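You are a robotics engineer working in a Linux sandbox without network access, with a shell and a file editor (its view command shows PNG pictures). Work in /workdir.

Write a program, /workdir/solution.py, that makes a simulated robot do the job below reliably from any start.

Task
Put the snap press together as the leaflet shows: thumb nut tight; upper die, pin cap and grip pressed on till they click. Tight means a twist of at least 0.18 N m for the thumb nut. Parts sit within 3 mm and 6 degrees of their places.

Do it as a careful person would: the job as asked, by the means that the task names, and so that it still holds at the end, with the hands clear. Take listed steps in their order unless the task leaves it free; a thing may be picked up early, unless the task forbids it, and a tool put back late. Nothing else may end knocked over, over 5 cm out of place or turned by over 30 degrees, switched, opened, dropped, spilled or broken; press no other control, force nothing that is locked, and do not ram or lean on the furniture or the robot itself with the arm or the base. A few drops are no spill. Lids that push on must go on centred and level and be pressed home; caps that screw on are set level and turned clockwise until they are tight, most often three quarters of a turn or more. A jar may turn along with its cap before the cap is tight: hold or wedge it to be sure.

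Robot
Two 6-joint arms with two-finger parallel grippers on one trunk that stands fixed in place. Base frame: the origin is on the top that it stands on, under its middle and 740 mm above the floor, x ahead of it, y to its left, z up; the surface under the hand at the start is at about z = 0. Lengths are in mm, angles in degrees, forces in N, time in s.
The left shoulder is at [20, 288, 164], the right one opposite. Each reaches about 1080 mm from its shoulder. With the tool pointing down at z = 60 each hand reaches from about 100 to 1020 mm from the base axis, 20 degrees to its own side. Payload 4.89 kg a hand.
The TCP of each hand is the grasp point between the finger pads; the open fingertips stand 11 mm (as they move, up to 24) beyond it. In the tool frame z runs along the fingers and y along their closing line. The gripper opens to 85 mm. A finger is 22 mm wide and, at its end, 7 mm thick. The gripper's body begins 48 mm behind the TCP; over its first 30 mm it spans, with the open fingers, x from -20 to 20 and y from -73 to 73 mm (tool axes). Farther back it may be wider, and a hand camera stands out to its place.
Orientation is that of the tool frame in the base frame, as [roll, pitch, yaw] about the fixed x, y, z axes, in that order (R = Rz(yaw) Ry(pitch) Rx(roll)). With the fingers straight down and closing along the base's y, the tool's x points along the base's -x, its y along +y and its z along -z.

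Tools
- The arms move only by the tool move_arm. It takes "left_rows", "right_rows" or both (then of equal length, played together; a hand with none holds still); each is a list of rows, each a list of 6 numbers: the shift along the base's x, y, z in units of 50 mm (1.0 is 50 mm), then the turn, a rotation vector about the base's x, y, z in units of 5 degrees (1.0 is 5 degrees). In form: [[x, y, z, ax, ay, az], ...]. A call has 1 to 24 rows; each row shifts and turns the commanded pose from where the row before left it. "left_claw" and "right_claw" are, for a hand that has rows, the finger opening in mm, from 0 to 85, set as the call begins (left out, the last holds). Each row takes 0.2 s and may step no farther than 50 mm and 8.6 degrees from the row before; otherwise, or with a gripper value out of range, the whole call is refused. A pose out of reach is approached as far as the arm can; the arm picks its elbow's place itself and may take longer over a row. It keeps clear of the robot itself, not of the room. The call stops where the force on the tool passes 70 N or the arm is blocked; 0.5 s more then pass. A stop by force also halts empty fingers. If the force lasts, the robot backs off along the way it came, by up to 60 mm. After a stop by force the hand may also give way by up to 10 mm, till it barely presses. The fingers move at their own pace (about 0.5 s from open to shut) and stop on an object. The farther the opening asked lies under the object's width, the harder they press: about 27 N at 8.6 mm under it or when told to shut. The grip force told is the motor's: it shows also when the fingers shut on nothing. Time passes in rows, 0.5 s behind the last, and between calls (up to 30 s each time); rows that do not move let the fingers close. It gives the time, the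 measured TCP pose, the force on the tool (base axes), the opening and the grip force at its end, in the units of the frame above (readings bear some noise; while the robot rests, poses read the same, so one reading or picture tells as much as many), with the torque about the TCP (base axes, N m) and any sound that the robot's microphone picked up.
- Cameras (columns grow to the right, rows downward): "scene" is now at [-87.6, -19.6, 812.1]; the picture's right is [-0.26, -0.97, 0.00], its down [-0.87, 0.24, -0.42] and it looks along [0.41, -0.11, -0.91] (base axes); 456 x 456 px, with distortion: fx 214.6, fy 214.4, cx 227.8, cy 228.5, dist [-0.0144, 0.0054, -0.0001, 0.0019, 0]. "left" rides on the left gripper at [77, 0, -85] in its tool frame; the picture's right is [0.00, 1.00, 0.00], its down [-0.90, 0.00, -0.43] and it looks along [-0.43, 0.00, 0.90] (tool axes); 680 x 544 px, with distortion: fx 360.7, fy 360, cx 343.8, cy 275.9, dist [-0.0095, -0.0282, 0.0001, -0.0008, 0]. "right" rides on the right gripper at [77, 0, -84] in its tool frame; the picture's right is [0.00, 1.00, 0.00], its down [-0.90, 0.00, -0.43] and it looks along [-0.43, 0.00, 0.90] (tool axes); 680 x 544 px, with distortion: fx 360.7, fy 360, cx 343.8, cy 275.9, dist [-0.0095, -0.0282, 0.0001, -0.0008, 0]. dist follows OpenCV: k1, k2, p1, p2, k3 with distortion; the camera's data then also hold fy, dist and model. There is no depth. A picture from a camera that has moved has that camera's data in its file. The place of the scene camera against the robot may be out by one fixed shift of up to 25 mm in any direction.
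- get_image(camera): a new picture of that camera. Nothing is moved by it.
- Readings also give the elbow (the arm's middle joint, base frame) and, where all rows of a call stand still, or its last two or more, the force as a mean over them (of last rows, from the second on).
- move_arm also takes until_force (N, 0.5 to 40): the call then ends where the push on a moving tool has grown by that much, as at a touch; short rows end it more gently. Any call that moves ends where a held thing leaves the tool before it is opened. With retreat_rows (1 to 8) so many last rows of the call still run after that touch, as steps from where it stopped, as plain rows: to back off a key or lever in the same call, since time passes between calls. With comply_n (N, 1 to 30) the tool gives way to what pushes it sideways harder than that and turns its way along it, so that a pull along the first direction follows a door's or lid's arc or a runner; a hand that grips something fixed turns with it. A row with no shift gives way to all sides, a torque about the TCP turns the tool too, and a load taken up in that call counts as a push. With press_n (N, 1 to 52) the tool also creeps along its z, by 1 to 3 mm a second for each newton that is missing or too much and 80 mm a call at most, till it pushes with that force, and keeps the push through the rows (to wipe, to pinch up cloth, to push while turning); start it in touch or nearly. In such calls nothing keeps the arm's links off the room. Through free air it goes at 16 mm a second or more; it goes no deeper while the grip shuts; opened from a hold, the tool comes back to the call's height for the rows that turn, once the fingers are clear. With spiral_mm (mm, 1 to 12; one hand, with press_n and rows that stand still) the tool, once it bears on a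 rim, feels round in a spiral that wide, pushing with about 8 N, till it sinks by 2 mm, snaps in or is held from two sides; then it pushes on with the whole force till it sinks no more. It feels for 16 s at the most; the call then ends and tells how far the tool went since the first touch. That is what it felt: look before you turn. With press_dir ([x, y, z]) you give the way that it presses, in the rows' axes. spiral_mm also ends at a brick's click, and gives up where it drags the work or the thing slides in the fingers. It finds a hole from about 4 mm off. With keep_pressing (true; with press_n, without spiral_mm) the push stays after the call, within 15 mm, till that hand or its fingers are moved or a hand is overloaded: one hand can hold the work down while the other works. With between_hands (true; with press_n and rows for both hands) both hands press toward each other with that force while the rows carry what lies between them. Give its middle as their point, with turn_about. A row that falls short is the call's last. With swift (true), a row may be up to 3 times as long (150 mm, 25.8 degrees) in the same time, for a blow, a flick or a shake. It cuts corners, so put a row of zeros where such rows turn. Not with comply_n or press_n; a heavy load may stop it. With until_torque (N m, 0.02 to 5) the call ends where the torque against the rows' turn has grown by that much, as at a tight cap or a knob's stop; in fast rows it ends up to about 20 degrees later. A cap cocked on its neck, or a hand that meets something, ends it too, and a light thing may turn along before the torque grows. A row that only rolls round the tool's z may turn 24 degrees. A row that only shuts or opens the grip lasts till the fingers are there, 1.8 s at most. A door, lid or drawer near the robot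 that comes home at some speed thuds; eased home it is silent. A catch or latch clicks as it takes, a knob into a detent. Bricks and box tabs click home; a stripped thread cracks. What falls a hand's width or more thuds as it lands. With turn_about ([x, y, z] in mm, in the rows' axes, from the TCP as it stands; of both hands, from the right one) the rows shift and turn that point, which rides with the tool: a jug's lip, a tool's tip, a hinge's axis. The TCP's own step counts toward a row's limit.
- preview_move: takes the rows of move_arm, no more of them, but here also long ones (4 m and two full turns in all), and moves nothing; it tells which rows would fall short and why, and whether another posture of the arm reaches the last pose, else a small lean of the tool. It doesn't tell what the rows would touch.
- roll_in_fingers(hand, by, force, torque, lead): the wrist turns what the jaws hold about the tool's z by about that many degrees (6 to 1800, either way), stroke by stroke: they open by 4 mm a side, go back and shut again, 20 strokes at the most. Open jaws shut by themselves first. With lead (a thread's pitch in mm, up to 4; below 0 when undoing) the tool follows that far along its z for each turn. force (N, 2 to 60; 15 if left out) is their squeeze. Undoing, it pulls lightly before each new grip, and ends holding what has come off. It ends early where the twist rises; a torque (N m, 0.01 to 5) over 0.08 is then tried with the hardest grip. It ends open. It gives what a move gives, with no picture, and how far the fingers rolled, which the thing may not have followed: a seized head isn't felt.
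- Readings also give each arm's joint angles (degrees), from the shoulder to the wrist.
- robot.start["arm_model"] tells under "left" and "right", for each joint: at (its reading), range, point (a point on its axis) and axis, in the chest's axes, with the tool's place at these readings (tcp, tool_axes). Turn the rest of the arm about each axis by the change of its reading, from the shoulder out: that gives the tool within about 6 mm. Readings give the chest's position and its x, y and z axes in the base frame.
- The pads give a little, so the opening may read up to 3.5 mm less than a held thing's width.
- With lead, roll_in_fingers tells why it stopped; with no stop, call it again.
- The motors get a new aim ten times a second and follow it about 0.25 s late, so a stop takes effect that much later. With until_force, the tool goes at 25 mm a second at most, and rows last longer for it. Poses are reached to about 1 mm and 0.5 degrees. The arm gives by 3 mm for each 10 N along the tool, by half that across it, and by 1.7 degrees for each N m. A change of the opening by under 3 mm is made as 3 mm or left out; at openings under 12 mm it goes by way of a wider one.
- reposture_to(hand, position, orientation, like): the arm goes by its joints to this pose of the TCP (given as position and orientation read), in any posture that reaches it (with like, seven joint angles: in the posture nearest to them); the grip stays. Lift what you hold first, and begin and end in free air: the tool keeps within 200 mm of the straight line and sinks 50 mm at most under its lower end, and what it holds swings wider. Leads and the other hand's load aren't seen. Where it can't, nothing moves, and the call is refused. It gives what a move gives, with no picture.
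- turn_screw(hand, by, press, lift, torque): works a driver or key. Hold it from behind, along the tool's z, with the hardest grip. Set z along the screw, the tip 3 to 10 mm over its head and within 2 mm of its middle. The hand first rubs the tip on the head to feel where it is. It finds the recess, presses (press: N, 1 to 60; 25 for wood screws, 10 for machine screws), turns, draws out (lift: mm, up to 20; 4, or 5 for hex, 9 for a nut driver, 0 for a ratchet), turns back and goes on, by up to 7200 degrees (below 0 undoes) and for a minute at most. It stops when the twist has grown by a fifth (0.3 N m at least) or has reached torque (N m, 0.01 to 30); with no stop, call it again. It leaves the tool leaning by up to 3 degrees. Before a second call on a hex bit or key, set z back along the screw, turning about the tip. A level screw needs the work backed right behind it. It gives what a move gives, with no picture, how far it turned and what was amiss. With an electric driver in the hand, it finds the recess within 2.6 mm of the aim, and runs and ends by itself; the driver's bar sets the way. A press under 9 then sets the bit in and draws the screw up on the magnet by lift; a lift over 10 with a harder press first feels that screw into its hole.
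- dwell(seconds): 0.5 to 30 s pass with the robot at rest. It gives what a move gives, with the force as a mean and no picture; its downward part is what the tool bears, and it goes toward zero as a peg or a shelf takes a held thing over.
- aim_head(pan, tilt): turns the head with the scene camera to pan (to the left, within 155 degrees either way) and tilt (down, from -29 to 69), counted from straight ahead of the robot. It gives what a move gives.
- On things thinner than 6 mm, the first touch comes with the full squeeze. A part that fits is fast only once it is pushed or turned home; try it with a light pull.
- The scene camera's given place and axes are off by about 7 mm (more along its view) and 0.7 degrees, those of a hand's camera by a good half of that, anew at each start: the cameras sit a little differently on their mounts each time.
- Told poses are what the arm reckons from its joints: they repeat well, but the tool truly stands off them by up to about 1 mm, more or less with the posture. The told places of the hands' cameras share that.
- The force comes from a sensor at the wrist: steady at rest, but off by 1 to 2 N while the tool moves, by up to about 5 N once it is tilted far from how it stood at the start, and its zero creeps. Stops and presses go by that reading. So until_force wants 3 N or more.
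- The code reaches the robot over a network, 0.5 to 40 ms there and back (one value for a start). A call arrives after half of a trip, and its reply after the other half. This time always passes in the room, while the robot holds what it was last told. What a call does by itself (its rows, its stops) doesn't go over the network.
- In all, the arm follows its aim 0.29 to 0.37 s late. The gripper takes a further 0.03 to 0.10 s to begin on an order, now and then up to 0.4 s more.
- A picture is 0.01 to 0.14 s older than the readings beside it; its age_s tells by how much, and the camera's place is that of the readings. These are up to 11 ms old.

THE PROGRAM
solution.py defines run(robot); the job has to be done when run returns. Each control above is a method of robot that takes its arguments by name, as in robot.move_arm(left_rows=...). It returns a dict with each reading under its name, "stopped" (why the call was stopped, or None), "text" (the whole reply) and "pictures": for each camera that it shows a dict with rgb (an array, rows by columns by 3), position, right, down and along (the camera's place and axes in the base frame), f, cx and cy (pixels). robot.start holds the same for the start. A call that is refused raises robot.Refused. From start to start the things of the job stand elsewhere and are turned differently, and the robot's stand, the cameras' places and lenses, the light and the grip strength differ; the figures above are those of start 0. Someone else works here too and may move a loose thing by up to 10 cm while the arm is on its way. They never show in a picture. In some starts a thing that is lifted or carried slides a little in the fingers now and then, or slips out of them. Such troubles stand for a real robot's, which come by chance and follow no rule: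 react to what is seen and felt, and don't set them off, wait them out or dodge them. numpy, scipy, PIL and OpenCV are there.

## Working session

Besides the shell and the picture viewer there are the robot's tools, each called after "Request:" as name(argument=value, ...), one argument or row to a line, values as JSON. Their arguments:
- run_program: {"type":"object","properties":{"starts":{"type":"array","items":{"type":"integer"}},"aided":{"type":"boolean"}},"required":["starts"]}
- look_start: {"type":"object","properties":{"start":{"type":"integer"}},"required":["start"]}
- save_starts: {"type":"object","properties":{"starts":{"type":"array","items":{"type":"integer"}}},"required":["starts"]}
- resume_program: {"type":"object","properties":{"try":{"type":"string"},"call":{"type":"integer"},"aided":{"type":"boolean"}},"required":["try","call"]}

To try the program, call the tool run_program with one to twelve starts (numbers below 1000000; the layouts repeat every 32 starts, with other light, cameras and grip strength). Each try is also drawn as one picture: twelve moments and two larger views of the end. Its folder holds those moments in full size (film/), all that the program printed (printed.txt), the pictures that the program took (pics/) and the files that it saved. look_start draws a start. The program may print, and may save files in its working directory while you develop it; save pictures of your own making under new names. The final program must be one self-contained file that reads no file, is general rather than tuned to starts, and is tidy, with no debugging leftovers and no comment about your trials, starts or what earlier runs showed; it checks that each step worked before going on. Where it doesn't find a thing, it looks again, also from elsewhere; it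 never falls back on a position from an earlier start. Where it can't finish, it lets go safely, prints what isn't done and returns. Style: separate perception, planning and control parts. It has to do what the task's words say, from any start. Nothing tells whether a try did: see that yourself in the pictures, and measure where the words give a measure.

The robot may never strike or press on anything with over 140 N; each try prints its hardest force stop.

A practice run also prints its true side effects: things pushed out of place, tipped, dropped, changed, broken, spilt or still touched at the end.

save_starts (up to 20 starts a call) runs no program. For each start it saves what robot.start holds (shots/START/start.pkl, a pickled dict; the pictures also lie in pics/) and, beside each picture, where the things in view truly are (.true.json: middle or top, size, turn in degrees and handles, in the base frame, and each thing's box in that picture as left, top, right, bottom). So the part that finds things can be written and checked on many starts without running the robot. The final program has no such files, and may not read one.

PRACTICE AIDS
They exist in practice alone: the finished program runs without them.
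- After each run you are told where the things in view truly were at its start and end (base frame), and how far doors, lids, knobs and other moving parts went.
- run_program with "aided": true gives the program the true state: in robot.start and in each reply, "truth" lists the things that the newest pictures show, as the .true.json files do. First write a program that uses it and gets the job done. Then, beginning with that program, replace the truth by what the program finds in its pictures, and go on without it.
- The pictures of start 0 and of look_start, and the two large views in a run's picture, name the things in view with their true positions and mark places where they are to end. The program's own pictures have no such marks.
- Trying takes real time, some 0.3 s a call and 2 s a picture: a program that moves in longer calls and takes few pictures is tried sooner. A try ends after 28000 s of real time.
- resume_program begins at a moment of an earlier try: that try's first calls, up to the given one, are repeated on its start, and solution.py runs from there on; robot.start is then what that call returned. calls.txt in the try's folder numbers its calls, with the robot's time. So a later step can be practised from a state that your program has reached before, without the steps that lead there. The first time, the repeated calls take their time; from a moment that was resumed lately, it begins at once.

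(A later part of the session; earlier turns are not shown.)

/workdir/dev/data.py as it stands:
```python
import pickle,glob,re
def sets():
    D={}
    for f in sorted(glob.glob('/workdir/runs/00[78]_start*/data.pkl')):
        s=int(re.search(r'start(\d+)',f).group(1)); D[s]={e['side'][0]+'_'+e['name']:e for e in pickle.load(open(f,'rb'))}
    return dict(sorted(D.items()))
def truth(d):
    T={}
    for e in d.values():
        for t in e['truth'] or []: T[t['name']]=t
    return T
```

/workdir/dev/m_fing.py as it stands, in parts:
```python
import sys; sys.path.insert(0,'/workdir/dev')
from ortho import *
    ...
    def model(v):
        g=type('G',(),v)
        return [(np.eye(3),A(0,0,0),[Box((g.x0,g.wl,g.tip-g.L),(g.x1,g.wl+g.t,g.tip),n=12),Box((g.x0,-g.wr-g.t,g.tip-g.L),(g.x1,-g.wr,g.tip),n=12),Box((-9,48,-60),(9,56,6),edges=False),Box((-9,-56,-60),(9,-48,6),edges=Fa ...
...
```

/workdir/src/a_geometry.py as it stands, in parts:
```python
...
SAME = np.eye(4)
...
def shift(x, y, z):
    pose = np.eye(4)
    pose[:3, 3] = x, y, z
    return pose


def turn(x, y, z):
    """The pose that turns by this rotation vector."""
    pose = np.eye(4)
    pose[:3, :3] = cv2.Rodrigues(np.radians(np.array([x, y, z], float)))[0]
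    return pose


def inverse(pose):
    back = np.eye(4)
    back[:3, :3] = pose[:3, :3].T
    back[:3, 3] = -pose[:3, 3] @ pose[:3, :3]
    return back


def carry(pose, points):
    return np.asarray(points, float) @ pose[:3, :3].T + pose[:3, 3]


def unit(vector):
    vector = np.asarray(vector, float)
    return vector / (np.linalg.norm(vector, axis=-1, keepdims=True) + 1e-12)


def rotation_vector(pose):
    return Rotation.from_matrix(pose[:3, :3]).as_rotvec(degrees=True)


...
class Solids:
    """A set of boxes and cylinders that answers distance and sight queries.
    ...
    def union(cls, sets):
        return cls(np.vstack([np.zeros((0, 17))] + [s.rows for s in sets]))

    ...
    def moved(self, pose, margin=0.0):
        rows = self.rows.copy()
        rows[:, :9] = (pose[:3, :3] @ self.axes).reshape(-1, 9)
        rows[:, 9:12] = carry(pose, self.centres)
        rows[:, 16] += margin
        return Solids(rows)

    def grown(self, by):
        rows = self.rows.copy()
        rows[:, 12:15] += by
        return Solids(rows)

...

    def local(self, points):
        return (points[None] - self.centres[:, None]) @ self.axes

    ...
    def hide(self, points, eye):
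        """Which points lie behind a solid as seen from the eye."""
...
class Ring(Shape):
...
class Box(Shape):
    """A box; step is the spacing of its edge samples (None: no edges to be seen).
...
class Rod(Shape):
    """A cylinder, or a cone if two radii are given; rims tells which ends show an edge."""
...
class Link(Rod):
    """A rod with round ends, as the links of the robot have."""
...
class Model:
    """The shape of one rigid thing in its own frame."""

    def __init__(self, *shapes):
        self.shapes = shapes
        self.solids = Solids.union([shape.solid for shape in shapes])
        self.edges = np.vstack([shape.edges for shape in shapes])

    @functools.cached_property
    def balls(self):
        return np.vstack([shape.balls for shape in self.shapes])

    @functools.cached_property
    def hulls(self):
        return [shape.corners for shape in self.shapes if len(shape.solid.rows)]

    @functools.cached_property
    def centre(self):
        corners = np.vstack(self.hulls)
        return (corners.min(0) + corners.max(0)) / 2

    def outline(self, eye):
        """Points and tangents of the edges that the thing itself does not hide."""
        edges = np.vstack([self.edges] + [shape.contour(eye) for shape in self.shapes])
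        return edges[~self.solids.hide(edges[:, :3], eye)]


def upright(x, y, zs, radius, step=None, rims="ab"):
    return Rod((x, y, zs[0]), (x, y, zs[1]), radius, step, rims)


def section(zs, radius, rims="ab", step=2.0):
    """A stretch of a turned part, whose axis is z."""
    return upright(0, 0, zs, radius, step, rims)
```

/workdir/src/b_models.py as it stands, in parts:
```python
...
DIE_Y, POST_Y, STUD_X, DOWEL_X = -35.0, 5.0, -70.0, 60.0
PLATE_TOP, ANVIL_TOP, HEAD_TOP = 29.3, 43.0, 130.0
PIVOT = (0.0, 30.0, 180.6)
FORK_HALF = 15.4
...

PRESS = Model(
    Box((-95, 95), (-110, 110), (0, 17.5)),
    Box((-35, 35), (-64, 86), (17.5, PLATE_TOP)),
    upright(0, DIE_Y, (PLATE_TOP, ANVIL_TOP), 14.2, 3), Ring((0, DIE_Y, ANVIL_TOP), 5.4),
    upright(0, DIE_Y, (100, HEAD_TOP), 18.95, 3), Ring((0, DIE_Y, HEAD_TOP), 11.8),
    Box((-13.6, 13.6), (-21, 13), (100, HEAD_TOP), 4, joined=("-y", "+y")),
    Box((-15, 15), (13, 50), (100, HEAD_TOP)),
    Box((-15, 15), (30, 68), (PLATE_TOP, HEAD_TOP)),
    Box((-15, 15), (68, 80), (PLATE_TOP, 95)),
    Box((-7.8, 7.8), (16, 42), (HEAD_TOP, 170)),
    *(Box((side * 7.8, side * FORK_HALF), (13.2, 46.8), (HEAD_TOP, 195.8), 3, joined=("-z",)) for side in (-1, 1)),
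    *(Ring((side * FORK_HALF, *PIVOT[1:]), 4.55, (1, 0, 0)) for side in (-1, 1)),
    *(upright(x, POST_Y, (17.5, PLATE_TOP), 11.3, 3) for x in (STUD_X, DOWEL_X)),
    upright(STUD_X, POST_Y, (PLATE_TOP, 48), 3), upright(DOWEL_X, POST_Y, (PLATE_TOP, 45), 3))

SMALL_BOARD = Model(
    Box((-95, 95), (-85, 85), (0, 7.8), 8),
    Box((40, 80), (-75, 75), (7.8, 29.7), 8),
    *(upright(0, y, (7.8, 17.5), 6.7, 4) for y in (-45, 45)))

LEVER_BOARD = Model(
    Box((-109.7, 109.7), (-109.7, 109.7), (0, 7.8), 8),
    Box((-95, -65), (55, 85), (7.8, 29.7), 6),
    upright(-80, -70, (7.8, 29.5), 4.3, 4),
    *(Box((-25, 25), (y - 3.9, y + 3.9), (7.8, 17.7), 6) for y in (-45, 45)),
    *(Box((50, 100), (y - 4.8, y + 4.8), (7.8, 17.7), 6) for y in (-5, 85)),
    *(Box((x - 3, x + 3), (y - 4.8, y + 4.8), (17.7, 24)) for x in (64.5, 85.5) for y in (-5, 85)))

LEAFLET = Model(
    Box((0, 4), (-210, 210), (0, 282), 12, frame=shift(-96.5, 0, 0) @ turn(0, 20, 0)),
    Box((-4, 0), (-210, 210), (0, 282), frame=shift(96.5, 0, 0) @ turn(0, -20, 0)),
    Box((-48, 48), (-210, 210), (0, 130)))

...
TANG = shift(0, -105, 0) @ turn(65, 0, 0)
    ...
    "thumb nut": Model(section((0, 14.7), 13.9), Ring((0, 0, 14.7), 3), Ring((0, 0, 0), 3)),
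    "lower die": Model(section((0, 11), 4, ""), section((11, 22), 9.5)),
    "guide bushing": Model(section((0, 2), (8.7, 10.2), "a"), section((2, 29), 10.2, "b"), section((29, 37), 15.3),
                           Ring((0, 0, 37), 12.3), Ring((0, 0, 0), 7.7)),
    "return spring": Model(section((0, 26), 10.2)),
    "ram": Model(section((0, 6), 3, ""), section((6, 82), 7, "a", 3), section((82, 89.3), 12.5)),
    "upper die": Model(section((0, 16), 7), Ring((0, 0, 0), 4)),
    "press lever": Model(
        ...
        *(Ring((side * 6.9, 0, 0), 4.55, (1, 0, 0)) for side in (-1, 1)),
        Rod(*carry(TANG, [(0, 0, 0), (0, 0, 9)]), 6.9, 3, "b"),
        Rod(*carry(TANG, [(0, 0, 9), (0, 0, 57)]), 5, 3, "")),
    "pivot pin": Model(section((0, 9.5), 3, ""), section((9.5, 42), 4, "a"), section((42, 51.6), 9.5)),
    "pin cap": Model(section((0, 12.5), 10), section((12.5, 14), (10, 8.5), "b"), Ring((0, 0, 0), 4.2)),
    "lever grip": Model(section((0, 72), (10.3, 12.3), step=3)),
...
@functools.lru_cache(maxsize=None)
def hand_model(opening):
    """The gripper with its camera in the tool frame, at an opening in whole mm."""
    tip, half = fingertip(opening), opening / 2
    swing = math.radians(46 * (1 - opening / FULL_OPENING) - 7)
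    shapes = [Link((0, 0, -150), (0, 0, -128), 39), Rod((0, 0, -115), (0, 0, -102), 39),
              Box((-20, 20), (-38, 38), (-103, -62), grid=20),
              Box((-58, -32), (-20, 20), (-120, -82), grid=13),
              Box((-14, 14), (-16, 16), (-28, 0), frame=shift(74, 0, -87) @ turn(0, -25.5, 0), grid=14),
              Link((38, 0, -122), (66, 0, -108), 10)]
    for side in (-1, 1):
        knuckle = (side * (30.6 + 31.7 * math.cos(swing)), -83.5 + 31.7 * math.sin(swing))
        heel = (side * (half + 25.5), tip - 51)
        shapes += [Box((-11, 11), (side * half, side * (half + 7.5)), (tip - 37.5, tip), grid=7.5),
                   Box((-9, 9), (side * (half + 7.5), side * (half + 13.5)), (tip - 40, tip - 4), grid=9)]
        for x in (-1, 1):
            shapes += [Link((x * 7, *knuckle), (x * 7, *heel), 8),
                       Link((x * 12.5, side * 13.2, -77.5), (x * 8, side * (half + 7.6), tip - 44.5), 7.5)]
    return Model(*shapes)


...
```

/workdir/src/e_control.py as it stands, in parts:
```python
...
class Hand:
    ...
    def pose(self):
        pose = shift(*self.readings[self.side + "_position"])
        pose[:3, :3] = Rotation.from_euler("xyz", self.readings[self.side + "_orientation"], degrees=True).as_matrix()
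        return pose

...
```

View /tmp/a.png

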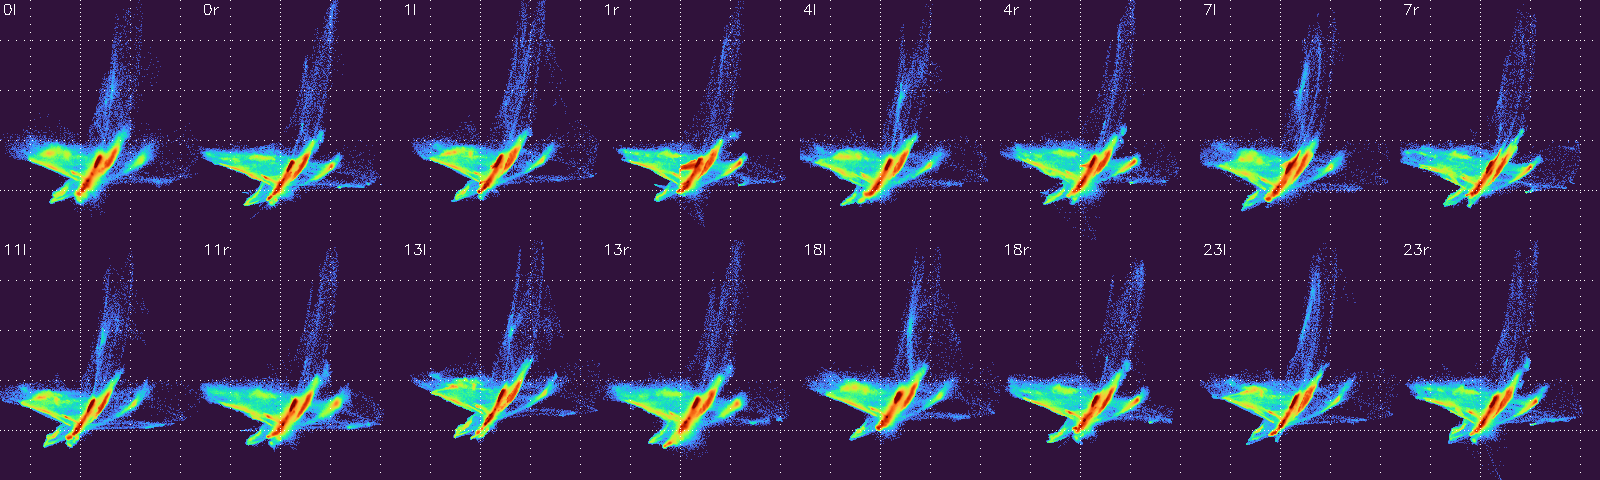

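View /tmp/b.png

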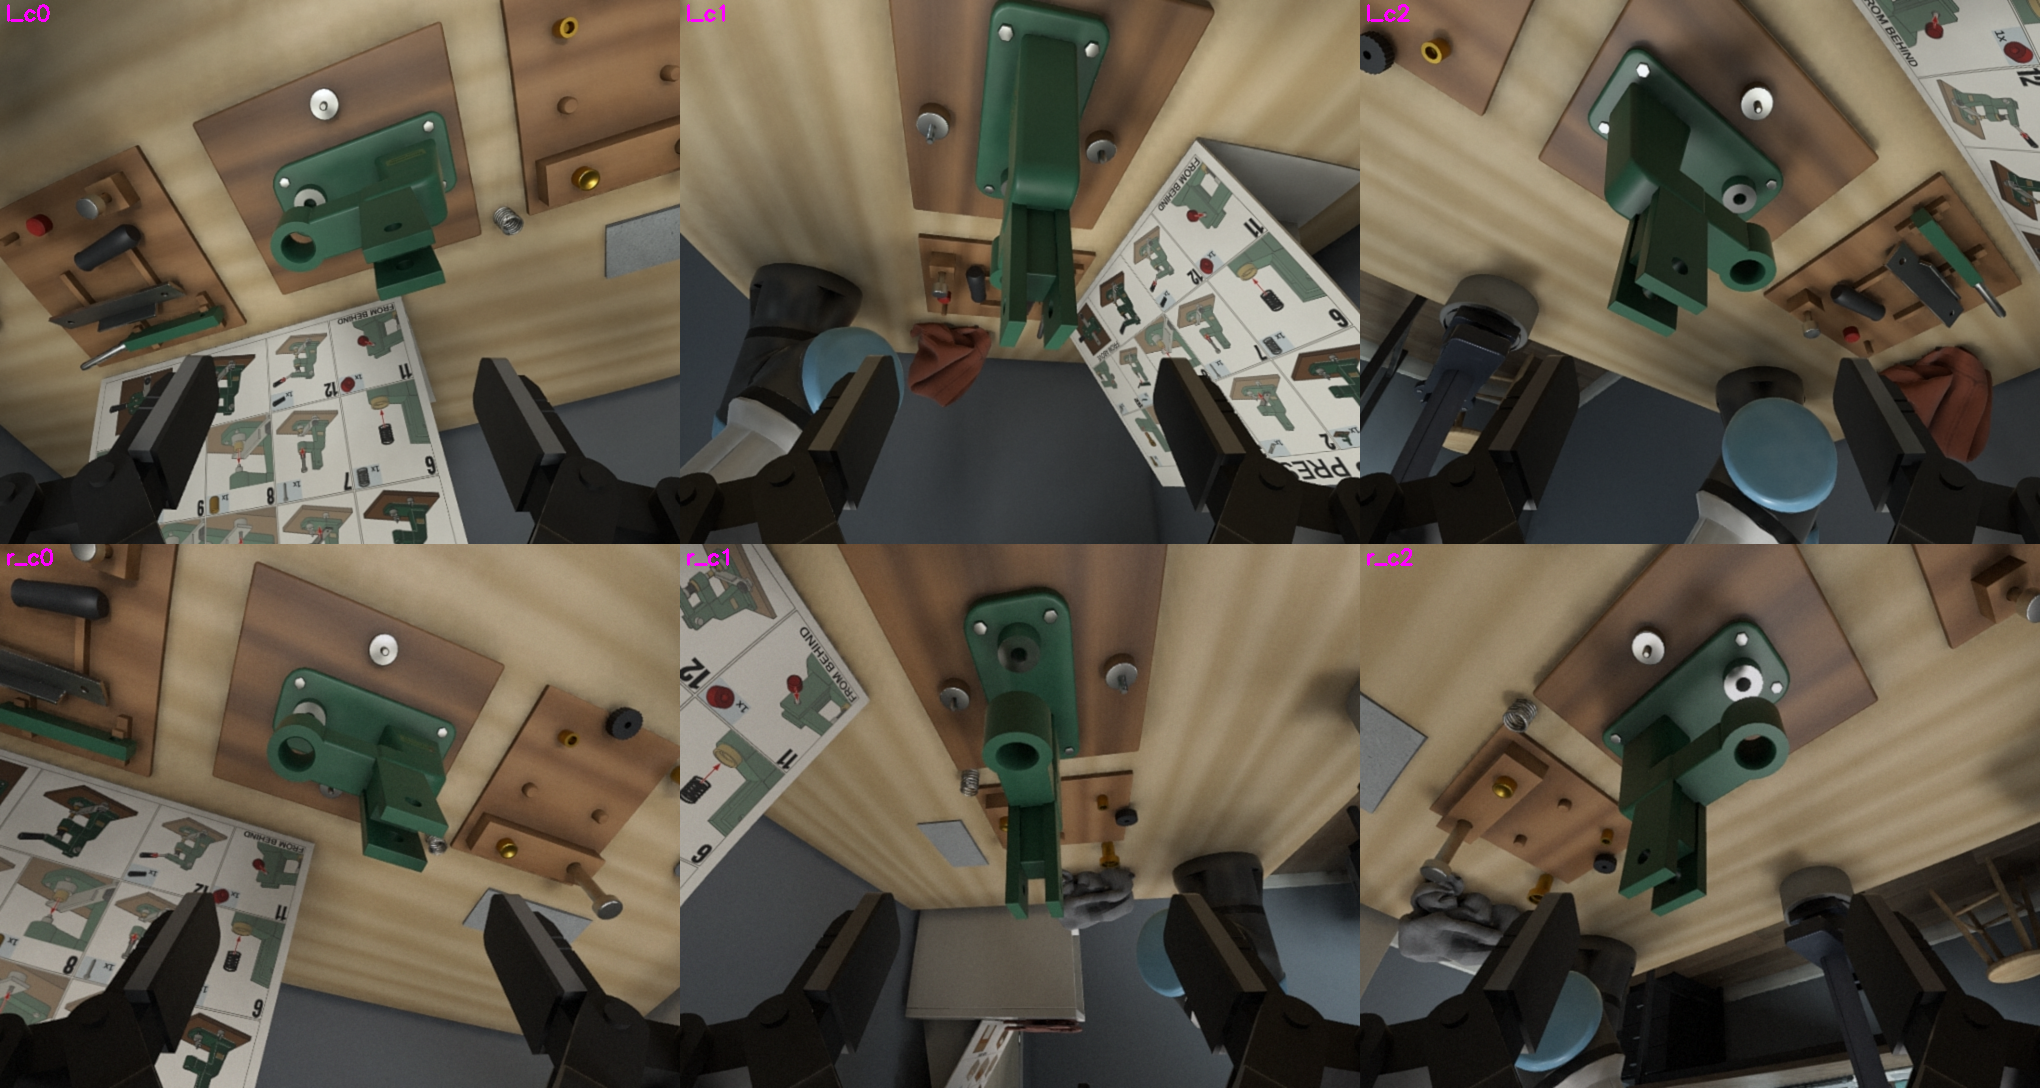

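```bash
cd /workdir && python3 - <<'E'
import re
p='src/a_geometry.py'; s=open(p).read()
s=s.replace('''    def local(self, points):
''','''    def in_line(self, point, eye, reach):
        """The solids that may stand between the eye and what lies within reach of a point."""
        way = point - eye
        shares = np.clip((self.centres - eye) @ way / (way @ way), 0, 1)
        aside = np.linalg.norm(self.centres - eye - shares[:, None] * way, axis=1)
        return Solids(self.rows[aside < reach + np.linalg.norm(self.halves, axis=1)])

    def local(self, points):
''')
s=s.replace('''    """The shape of one rigid thing in its own frame."""

    def __init__(self, *shapes):
        self.shapes = shapes
        self.solids = Solids.union([shape.solid for shape in shapes])
        self.edges = np.vstack([shape.edges for shape in shapes])
''','''    """The shape of one rigid thing in its own frame.

    The shapes are of the colour named, the trim is of any other.
    """

    def __init__(self, *shapes, colour="grey", trim=()):
        self.coloured, self.shapes, self.colour = shapes, (*shapes, *trim), colour
        self.solids = Solids.union([shape.solid for shape in self.shapes])
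        self.edges = np.vstack([shape.edges for shape in self.shapes])
''')
s=s.replace('''        return [shape.corners for shape in self.shapes if len(shape.solid.rows)]

    @functools.cached_property
    def centre(self):
        corners = np.vstack(self.hulls)
        return (corners.min(0) + corners.max(0)) / 2
''','''        return [shape.corners for shape in self.coloured if len(shape.solid.rows)]

    @functools.cached_property
    def centre(self):
        corners = np.vstack(self.hulls or [self.edges[:, :3]])
        return (corners.min(0) + corners.max(0)) / 2

    @functools.cached_property
    def radius(self):
        return np.linalg.norm(np.vstack([self.edges[:, :3], *self.hulls]) - self.centre, axis=1).max()
''')
open(p,'w').write(s)
p='src/b_models.py'; s=open(p).read()
a=s.index('PRESS = Model('); b=s.index('LEAFLET = Model(')
s=s[:a]+'''PRESS = Model(
    Box((-35, 35), (-64, 86), (17.5, PLATE_TOP)),
    upright(0, DIE_Y, (100, HEAD_TOP), 18.95, 3), Ring((0, DIE_Y, HEAD_TOP), 11.8),
    Box((-13.6, 13.6), (-21, 13), (100, HEAD_TOP), 4, joined=("-y", "+y")),
    Box((-15, 15), (13, 50), (100, HEAD_TOP)),
    Box((-15, 15), (30, 68), (PLATE_TOP, HEAD_TOP)),
    Box((-15, 15), (68, 80), (PLATE_TOP, 95)),
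    Box((-7.8, 7.8), (16, 42), (HEAD_TOP, 170)),
    *(Box((side * 7.8, side * FORK_HALF), (13.2, 46.8), (HEAD_TOP, 195.8), 3, joined=("-z",)) for side in (-1, 1)),
    *(Ring((side * FORK_HALF, *PIVOT[1:]), 4.55, (1, 0, 0)) for side in (-1, 1)),
    colour="green",
    trim=(Box((-95, 95), (-110, 110), (0, 17.5)),
          upright(0, DIE_Y, (PLATE_TOP, ANVIL_TOP), 14.2, 3), Ring((0, DIE_Y, ANVIL_TOP), 5.4),
          *(upright(x, POST_Y, (17.5, PLATE_TOP), 11.3, 3) for x in (STUD_X, DOWEL_X)),
          upright(STUD_X, POST_Y, (PLATE_TOP, 48), 3), upright(DOWEL_X, POST_Y, (PLATE_TOP, 45), 3)))

SMALL_BOARD = Model(
    Box((-95, 95), (-85, 85), (0, 7.8), 8),
    Box((40, 80), (-75, 75), (7.8, 29.7), 8),
    *(upright(0, y, (7.8, 17.5), 6.7, 4) for y in (-45, 45)),
    colour="brown")

LEVER_BOARD = Model(
    Box((-109.7, 109.7), (-109.7, 109.7), (0, 7.8), 8),
    Box((-95, -65), (55, 85), (7.8, 29.7), 6),
    upright(-80, -70, (7.8, 29.5), 4.3, 4),
    *(Box((-25, 25), (y - 3.9, y + 3.9), (7.8, 17.7), 6) for y in (-45, 45)),
    *(Box((50, 100), (y - 4.8, y + 4.8), (7.8, 17.7), 6) for y in (-5, 85)),
    *(Box((x - 3, x + 3), (y - 4.8, y + 4.8), (17.7, 24)) for x in (64.5, 85.5) for y in (-5, 85)),
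    colour="brown")

'''+s[b:]
s=s.replace('section((11, 22), 9.5)),','section((11, 22), 9.5), colour="brass"),')
s=s.replace('Ring((0, 0, 0), 7.7)),','Ring((0, 0, 0), 7.7), colour="brass"),')
s=s.replace('Ring((0, 0, 0), 4)),','Ring((0, 0, 0), 4), colour="brass"),')
s=s.replace('Ring((0, 0, 0), 4.2)),','Ring((0, 0, 0), 4.2),\n                     colour="red"),')
s=s.replace('''        Rod(*carry(TANG, [(0, 0, 0), (0, 0, 9)]), 6.9, 3, "b"),
        Rod(*carry(TANG, [(0, 0, 9), (0, 0, 57)]), 5, 3, "")),''','''        colour="green",
        trim=(Rod(*carry(TANG, [(0, 0, 0), (0, 0, 9)]), 6.9, 3, "b"),
              Rod(*carry(TANG, [(0, 0, 9), (0, 0, 57)]), 5, 3, ""))),''')
s=s.replace('''def hand_model(opening):
    """The gripper with its camera in the tool frame, at an opening in whole mm."""''','''def hand_model(opening, with_camera=True):
    """The gripper in the tool frame, at an opening in whole mm."""''')
s=s.replace('''              Box((-58, -32), (-20, 20), (-120, -82), grid=13),
              Box((-14, 14), (-16, 16), (-28, 0), frame=shift(74, 0, -87) @ turn(0, -25.5, 0), grid=14),
              Link((38, 0, -122), (66, 0, -108), 10)]
''','''              Box((-58, -32), (-20, 20), (-120, -82), grid=13)]
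    if with_camera:
        shapes += [Box((-14, 14), (-16, 16), (-28, 0), frame=shift(74, 0, -87) @ turn(0, -25.5, 0), grid=14),
                   Link((38, 0, -122), (66, 0, -108), 10)]
''')
open(p,'w').write(s)
E
cat > src/c_perception.py <<'E'

# =============================================================================
# Perception
# =============================================================================

def ramp(values, zero, one):
    return np.clip((values - zero) / (one - zero), 0, 1)


# How much a pixel looks like each colour, from its log(R / G) and log(B / G).
COLOURS = {
    "green": lambda red, blue: ramp(red, -0.05, -0.2) * ramp(blue, 0.0, -0.1),
    "brass": lambda red, blue: ramp(red + blue, -0.25, -0.45) * ramp(red, -0.15, -0.05),
    "red": lambda red, blue: ramp(red + blue, 0.28, 0.45),
    "grey": lambda red, blue: ramp(red - blue, 0.32, 0.14) * ramp(red, -0.2, -0.1),
    "brown": lambda red, blue: ramp(red + blue / 2, 0.05, 0.13) * ramp(red + blue, 0.28, 0.18),
}
BENCH_TINT = np.array([0.13, -0.27])


class Thing:
    """A rigid thing of the scene at the pose where it is believed to be."""

    def __init__(self, name, model, pose):
        self.name, self.model, self.pose = name, model, pose

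    @property
    def solids(self):
        return self.model.solids.moved(self.pose)

    @property
    def centre(self):
        return carry(self.pose, self.model.centre)

    @property
    def middle(self):
        """Its own axes, set at its centre."""
        return self.pose @ shift(*self.model.centre)

    def at(self, pose):
        return Thing(self.name, self.model, pose)


class Camera:
    """What is learnt about a camera: how it sits against its told pose, and its colour cast."""

    def __init__(self):
        self.pose, self.cast = SAME, None

    def balance(self, tints):
        """Takes the cast from the bench, which fills most of the camera's first picture."""
        if self.cast is None:
            offsets = tints.reshape(-1, 2)[::7] - BENCH_TINT
            counts, *bins = np.histogram2d(*offsets.T, bins=25, range=[(-0.125, 0.125)] * 2)
            peak = np.unravel_index(cv2.GaussianBlur(counts, (0, 0), 1.5).argmax(), counts.shape)
            self.cast = np.array([edges[k] + 0.005 for edges, k in zip(bins, peak)], np.float32)
        return tints - self.cast


class Lens:
    """Where a camera stands and how it projects; hands are the solids that block its sight."""

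    def __init__(self, picture, frame, hands):
        self.frame, self.hands = frame, hands
        self.focal = np.array([picture["f"], picture.get("fy", picture["f"])])
        self.middle = np.array([picture["cx"], picture["cy"]])
        self.distortion = picture.get("dist", np.zeros(5))
        self.size = np.array(picture["rgb"].shape[1::-1])

    @property
    def eye(self):
        return self.frame[:3, 3]

    def project(self, points):
        local = carry(inverse(self.frame), points)
        flat = local[..., :2] / np.maximum(local[..., 2:], 1)
        square = np.minimum((flat ** 2).sum(-1, keepdims=True), 2)
        k1, k2, p1, p2, k3 = self.distortion
        skew = np.array([p2, p1])
        scale = 1 + square * (k1 + square * (k2 + square * k3)) + 2 * (flat @ skew)[..., None]
        return np.clip((flat * scale + square * skew) * self.focal + self.middle, -9000, 9000)

    def frames(self, pixels, border=4):
        return ((pixels > border) & (pixels < self.size - 1 - border)).all(-1)

    def silhouette(self, thing):
        mask = np.zeros(self.size[::-1], np.uint8)
        for corners in thing.model.hulls:
            pixels = self.project(carry(thing.pose, corners))
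            cv2.fillConvexPoly(mask, cv2.convexHull(np.round(pixels * 8).astype(np.int32)), 1, shift=3)
        return mask

    def outline(self, thing, others):
        """Points, pixels and pixel normals of the edges of a thing that can be seen."""
        edges = thing.model.outline(carry(inverse(thing.pose), self.eye))
        points = carry(thing.pose, edges[:, :3])
        pixels = self.project(points)
        blockers = (others.grown(-1) + self.hands).in_line(thing.centre, self.eye, thing.model.radius)
        seen = self.frames(pixels) & ~blockers.hide(points, self.eye)
        points, pixels = points[seen], pixels[seen]
        tangents = unit(self.project(points + 0.2 * edges[seen, 3:] @ thing.pose[:3, :3].T) - pixels)
        return points, pixels, tangents[:, ::-1] * (-1, 1)


def sample(image, pixels):
    pixels = pixels.astype(np.float32)
    return cv2.remap(image, pixels[..., 0], pixels[..., 1], cv2.INTER_CUBIC if image.ndim == 3 else cv2.INTER_LINEAR,
                     borderMode=cv2.BORDER_REPLICATE)


class View(Lens):
    """A picture; pose is the small error with which the arm held the camera for it."""

    def __init__(self, picture, camera, hands):
        self.told = shift(*picture["position"])
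        self.told[:3, :3] = Rotation.from_matrix(
            np.column_stack([picture[axis] for axis in ("right", "down", "along")])).as_matrix()
        self.camera, self.pose = camera, SAME
        super().__init__(picture, None, hands)
        self.refresh()
        self.image = cv2.GaussianBlur(picture["rgb"].astype(np.float32) / 255, (0, 0), 0.7)
        logs = np.log(cv2.GaussianBlur(self.image, (0, 0), 0.7) + 0.025)
        self.tints = camera.balance(logs[..., ::2] - logs[..., 1:2])
        self._likeness = {}

    def refresh(self):
        self.frame = self.told @ self.camera.pose @ self.pose

    def likeness(self, colour):
        if colour not in self._likeness:
            self._likeness[colour] = COLOURS[colour](self.tints[..., 0], self.tints[..., 1]).astype(np.float32)
        return self._likeness[colour]

    def cross_sections(self, thing, pixels, normals, steps):
        """Along each normal: how strong an edge there is, and how the thing's colour ends there."""
        tangents = normals[:, ::-1] * (-1, 1)
        lines = pixels[:, None] + normals[:, None] * steps[:, None]
        shades = sum(sample(self.image, lines + aside * tangents[:, None]) for aside in (-1.2, 0, 1.2)) / 3
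        slopes = np.linalg.norm(np.gradient(shades, steps, axis=1), axis=2)
        slopes /= np.sqrt(shades.mean((1, 2)) + 0.02)[:, None]
        inside = sample(self.silhouette(thing), pixels[:, None] + normals[:, None] * np.array([[-2.0], [2.0]]))
        outward = inside[:, :1].astype(float) - inside[:, 1:]
        width = round(4 / (steps[1] - steps[0]))
        kernel = np.r_[np.ones(width), 0, -np.ones(width)][None] / width
        fall = cv2.filter2D(sample(self.likeness(thing.model.colour), lines), -1, kernel,
                            borderType=cv2.BORDER_REPLICATE)
        return slopes, fall * outward, outward[:, 0] != 0

    def match(self, thing, pixels, normals, reach):
        """How far along each normal the edge really lies, and how much to trust that."""
        steps = np.arange(-reach - 4, reach + 4.1, 0.5)
        slopes, fall, _ = self.cross_sections(thing, pixels, normals, steps)
        peaks = (slopes >= np.roll(slopes, 1, 1)) & (slopes > np.roll(slopes, -1, 1)) & (np.abs(steps) <= reach)
        quality = peaks * slopes / (slopes + 0.08) * np.maximum(0.5 + fall, 0.1)
        best = np.clip((quality * np.exp(-(steps / reach) ** 2)).argmax(1), 1, len(steps) - 2)
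        rows = np.arange(len(best))
        before, top, after = (slopes[rows, best + k] for k in (-1, 0, 1))
        fine = np.clip((before - after) / np.minimum(2 * (before - 2 * top + after), -1e-9), -0.5, 0.5)
        return steps[best] + 0.5 * fine, quality[rows, best] * (top > 0.025)


SLACK = (0.4, 0.4, 0.4, 0.08, 0.08, 0.08)


def fit(things, views, others, freedoms, reaches=(6, 4, 3, 2, 2)):
    """Adjusts poses so that the edges of the things fall on the edges in the pictures.

    A freedom is (owner, spreads) or (owner, spreads, frame): the owner's pose may
    shift along and turn about the frame's axes by about so much.  Owners are
    things, cameras or views.
    """
    owners = [freedom[0] for freedom in freedoms]
    frames = [freedom[2] if len(freedom) > 2 else freedom[0].middle if isinstance(freedom[0], Thing) else None
              for freedom in freedoms]
    firsts = [owner.pose for owner in owners]
    firmness = 1 / np.maximum(np.concatenate([freedom[1] for freedom in freedoms]), 1e-4) ** 2
    change = np.zeros(6 * len(owners))
    for reach in reaches:
        equations = []
        for view, thing in itertools.product(views, things):
            rest = Solids.union([others] + [other.solids for other in things if other is not thing])
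            points, pixels, normals = view.outline(thing, rest)
            if len(points) < 4:
                continue
            local = carry(inverse(view.frame), points)
            sideways = normals * view.focal / local[:, 2:]
            pull = np.column_stack([sideways, -(sideways * local[:, :2]).sum(1) / local[:, 2]]) @ view.frame[:3, :3].T
            rates = np.zeros((len(points), len(change)))
            for k, owner in enumerate(owners):
                if owner in (thing, view, view.camera):
                    frame, sign = (frames[k], 1) if owner is thing else (view.frame, -1)
                    origin = carry(frame, change[6 * k:6 * k + 3] * (owner is thing))
                    twist = np.radians(np.cross(points - origin, pull))
                    rates[:, 6 * k:6 * k + 6] = sign * np.hstack([pull @ frame[:3, :3], twist @ frame[:3, :3]])
            equations.append((rates, *view.match(thing, pixels, normals, reach)))
        if not equations:
            return
        rates, offsets, trust = (np.concatenate(part) for part in zip(*equations))
        step = np.zeros_like(change)
        for width in (reach, reach / 2, reach / 3, reach / 3):
            weights = trust / (1 + ((offsets - rates @ step) / width) ** 2) ** 2 / max(1, reach / 3) ** 2
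            step = np.linalg.solve(rates.T @ (rates * weights[:, None]) + np.diag(firmness),
                                   rates.T @ (weights * offsets) - firmness * change)
        change += step
        for owner, frame, first, amounts in zip(owners, frames, firsts, change.reshape(-1, 6)):
            move = shift(*amounts[:3]) @ turn(*amounts[3:])
            owner.pose = first @ move if frame is None else frame @ move @ inverse(frame) @ first
        for view in views:
            view.refresh()


def evidence(thing, views, others):
    """From 0 to 1, how well the pictures bear out a thing: by its edges, and by its colour."""
    sharp, ends = [], []
    for view in views:
        _, pixels, normals = view.outline(thing, others)
        if len(pixels) >= 4:
            steps = np.arange(-5, 5.1, 0.5)
            slopes, fall, on_rim = view.cross_sections(thing, pixels, normals, steps)
            close = slopes[:, np.abs(steps) <= 0.6].max(1)
            beside = np.median(slopes[:, np.abs(steps) > 1.6], axis=1)
            sharp += list(np.clip((close - beside) / (close + 0.04), 0, 1))
            ends += list(fall[on_rim, len(steps) // 2])
    return (np.mean(sharp) if sharp else 0.0), (max(0.0, np.mean(ends)) if ends else 0.0)
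E
cat > dev/lib.py <<'E'
import glob,sys,time,pickle,re
sys.path.insert(0,'/workdir/dev')
exec(compile(''.join(open(f).read() for f in sorted(glob.glob('/workdir/src/[a-e]_*.py'))),'/tmp/all.py','exec'))
open('/tmp/all.py','w').write(''.join(open(f).read() for f in sorted(glob.glob('/workdir/src/[a-e]_*.py'))))
from data import *
from PIL import Image
np.set_printoptions(precision=2,suppress=True,linewidth=160)
def mkviews(d):
    cams={'left':Camera(),'right':Camera()}; V={}
    for n,e in d.items():
        v=View(e['picture'],cams[e['side']],hand_model(round(e['opening']),False).solids.moved(e['pose']).grown(1.5)); v.tool=e['pose']; v.name=n; v.opening=e['opening']; V[n]=v
    return cams,V
def six(p): return np.r_[p[:3,3],rotation_vector(p)]
def tile(v,things,others=None,size=300,pad=10,label='',focus=None):
    others=others or Solids(); P=[]
    for t in things: P.append(v.outline(t,Solids.union([others]+[o.solids for o in things if o is not t]))[1])
    uv=np.vstack(P); f=v.project(carry(focus.pose,np.vstack(focus.model.hulls))) if focus else uv
    if not len(f): return np.zeros((size,size,3),np.uint8)
    c=(f.min(0)+f.max(0))/2; S=size/((f.max(0)-f.min(0)).max()+2*pad)
    M=np.array([[S,0,size/2-S*c[0]],[0,S,size/2-S*c[1]]])
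    im=cv2.warpAffine((255*np.clip(v.image,0,1)**.75).astype(np.uint8),M,(size,size),flags=cv2.INTER_CUBIC)
    for q in uv:
        x,y=np.round(M[:,:2]@q+M[:,2]).astype(int)
        if 0<x<size and 0<y<size: im[y-1:y+1,x-1:x+1]=(255,0,255)
    cv2.putText(im,label,(3,14),0,.45,(0,255,255)); return im
def sheet(ims,out,cols):
    ims=list(ims)
    while len(ims)%cols: ims.append(np.zeros_like(ims[0]))
    Image.fromarray(np.vstack([np.hstack(ims[i:i+cols]) for i in range(0,len(ims),cols)])).save(out)
E
cat > /tmp/t1.py <<'E'
exec(open('/workdir/dev/lib.py').read())
D=sets(); ims=[]
for s,d in D.items():
    t0=time.time(); T=truth(d); cams,V=mkviews(d)
    press=Thing('press',PRESS,shift(331,T['press frame']['centre'][1]-2,0))
    vs=[v for n,v in V.items() if n[2]=='c']
    fr=[(press,(3,3,.3,.05,.05,2))]+[(c,(3,3,4,.4,.4,.4)) for c in cams.values()]
    fit([press],vs,Solids(),fr,(16,12,8,6,4,3))
    fit([press],vs,Solids(),fr+[(v,SLACK) for v in vs],(3,2,2,2))
    print(s,six(press.pose)[[0,1,2,5]],six(cams['left'].pose),six(cams['right'].pose),np.array([evidence(press,[v],Solids())[0] for v in vs]),round(time.time()-t0,1))
    if s in (3,7,18): ims+=[tile(v,[press],label=f'{s} {v.name}') for v in vs]
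sheet(ims,'/tmp/a.png',6)
E
python3 /tmp/t1.py
```

```text
0 [ 330.41 -120.3    -0.46   -0.22] [ 3.85  3.66  0.06  0.23 -0.04  0.06] [ 0.48 -0.87 10.17  0.02  0.05 -0.4 ] [0.7  0.58 0.72 0.69 0.66 0.77] 1.1
1 [331.26 -20.05  -0.04   0.22] [ 1.94  0.26  2.53 -0.11  0.27  0.17] [  0.52   0.93 -10.55  -0.01   0.33  -0.04] [0.71 0.63 0.75 0.59 0.53 0.68] 1.1
3 [330.99  30.55  -0.47  -0.09] [-3.15  3.36 -3.25 -0.08 -0.06  0.07] [-2.18 -0.22 17.79  0.12  0.48  0.27] [0.67 0.63 0.73 0.69 0.64 0.76] 0.8
4 [330.94  30.06  -0.34   0.14] [  3.24  -1.5  -10.4    0.19  -0.32   0.26] [ 0.06  2.49 -4.01 -0.04 -0.32  0.08] [0.71 0.63 0.75 0.7  0.64 0.75] 0.9
6 [329.03 -19.08   0.48   0.15] [ 0.57  4.02  0.97  0.26  0.45 -0.51] [ 0.15 -2.1  -3.2  -0.07  0.01  0.23] [0.7  0.6  0.74 0.68 0.62 0.75] 0.9
7 [329.96  30.42  -0.59  -0.08] [-3.13 -1.01 -5.45 -0.28  0.21 -0.38] [-1.26 -2.6  -1.67 -0.53  0.01 -0.22] [0.68 0.61 0.72 0.59 0.53 0.67] 0.9
11 [329.74 -68.65   0.37  -0.04] [-0.74 -4.91  0.21 -0.07 -0.07 -0.38] [-1.64 -1.09  5.22  0.33 -0.38 -0.17] [0.7  0.6  0.72 0.64 0.57 0.71] 0.9
12 [329.69  30.58   0.19   0.08] [ 5.23 -1.71  2.58 -0.04  0.35  0.5 ] [ 2.33 -2.87 -2.37  0.15 -0.01  0.32] [0.72 0.62 0.76 0.68 0.62 0.76] 0.9
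13 [ 330.09 -120.43   -0.31   -0.15] [ 1.62  2.45  0.42 -0.   -0.04  0.51] [-1.2   4.09 -0.13  0.24 -0.09  0.28] [0.71 0.61 0.73 0.68 0.61 0.75] 0.7
18 [329.85  31.37  -0.17   0.07] [-2.97  1.3   1.82 -0.32  0.11  0.03] [-1.46 -4.74  3.05  0.05  0.36  0.28] [0.62 0.56 0.67 0.62 0.54 0.69] 0.6
21 [ 329.31 -119.7     0.35    0.02] [ 0.52  1.13  4.75 -0.53 -0.11  0.26] [-2.76 -3.38 -3.21 -0.29  0.15  0.24] [0.67 0.58 0.68 0.6  0.53 0.69] 0.6
23 [330.04  31.54   0.06   0.  ] [ 1.15 -4.49  1.37  0.06  0.12  0.34] [ 3.53  2.69  0.22 -0.34  0.11  0.01] [0.68 0.58 0.7  0.7  0.63 0.75] 0.7
28 [329.7  -19.1   -0.12   0.03] [ 1.1  -0.19  2.92 -0.26  0.46 -0.05] [-2.93  1.22 -0.54  0.06  0.17 -0.31] [0.7  0.63 0.73 0.63 0.57 0.71] 0.9
30 [331.13  30.97   0.19   0.09] [-1.7  -3.16 -2.24  0.05 -0.11  0.08] [-0.31 -0.97  2.03 -0.06  0.09 -0.12] [0.71 0.64 0.75 0.68 0.62 0.74] 0.6
```

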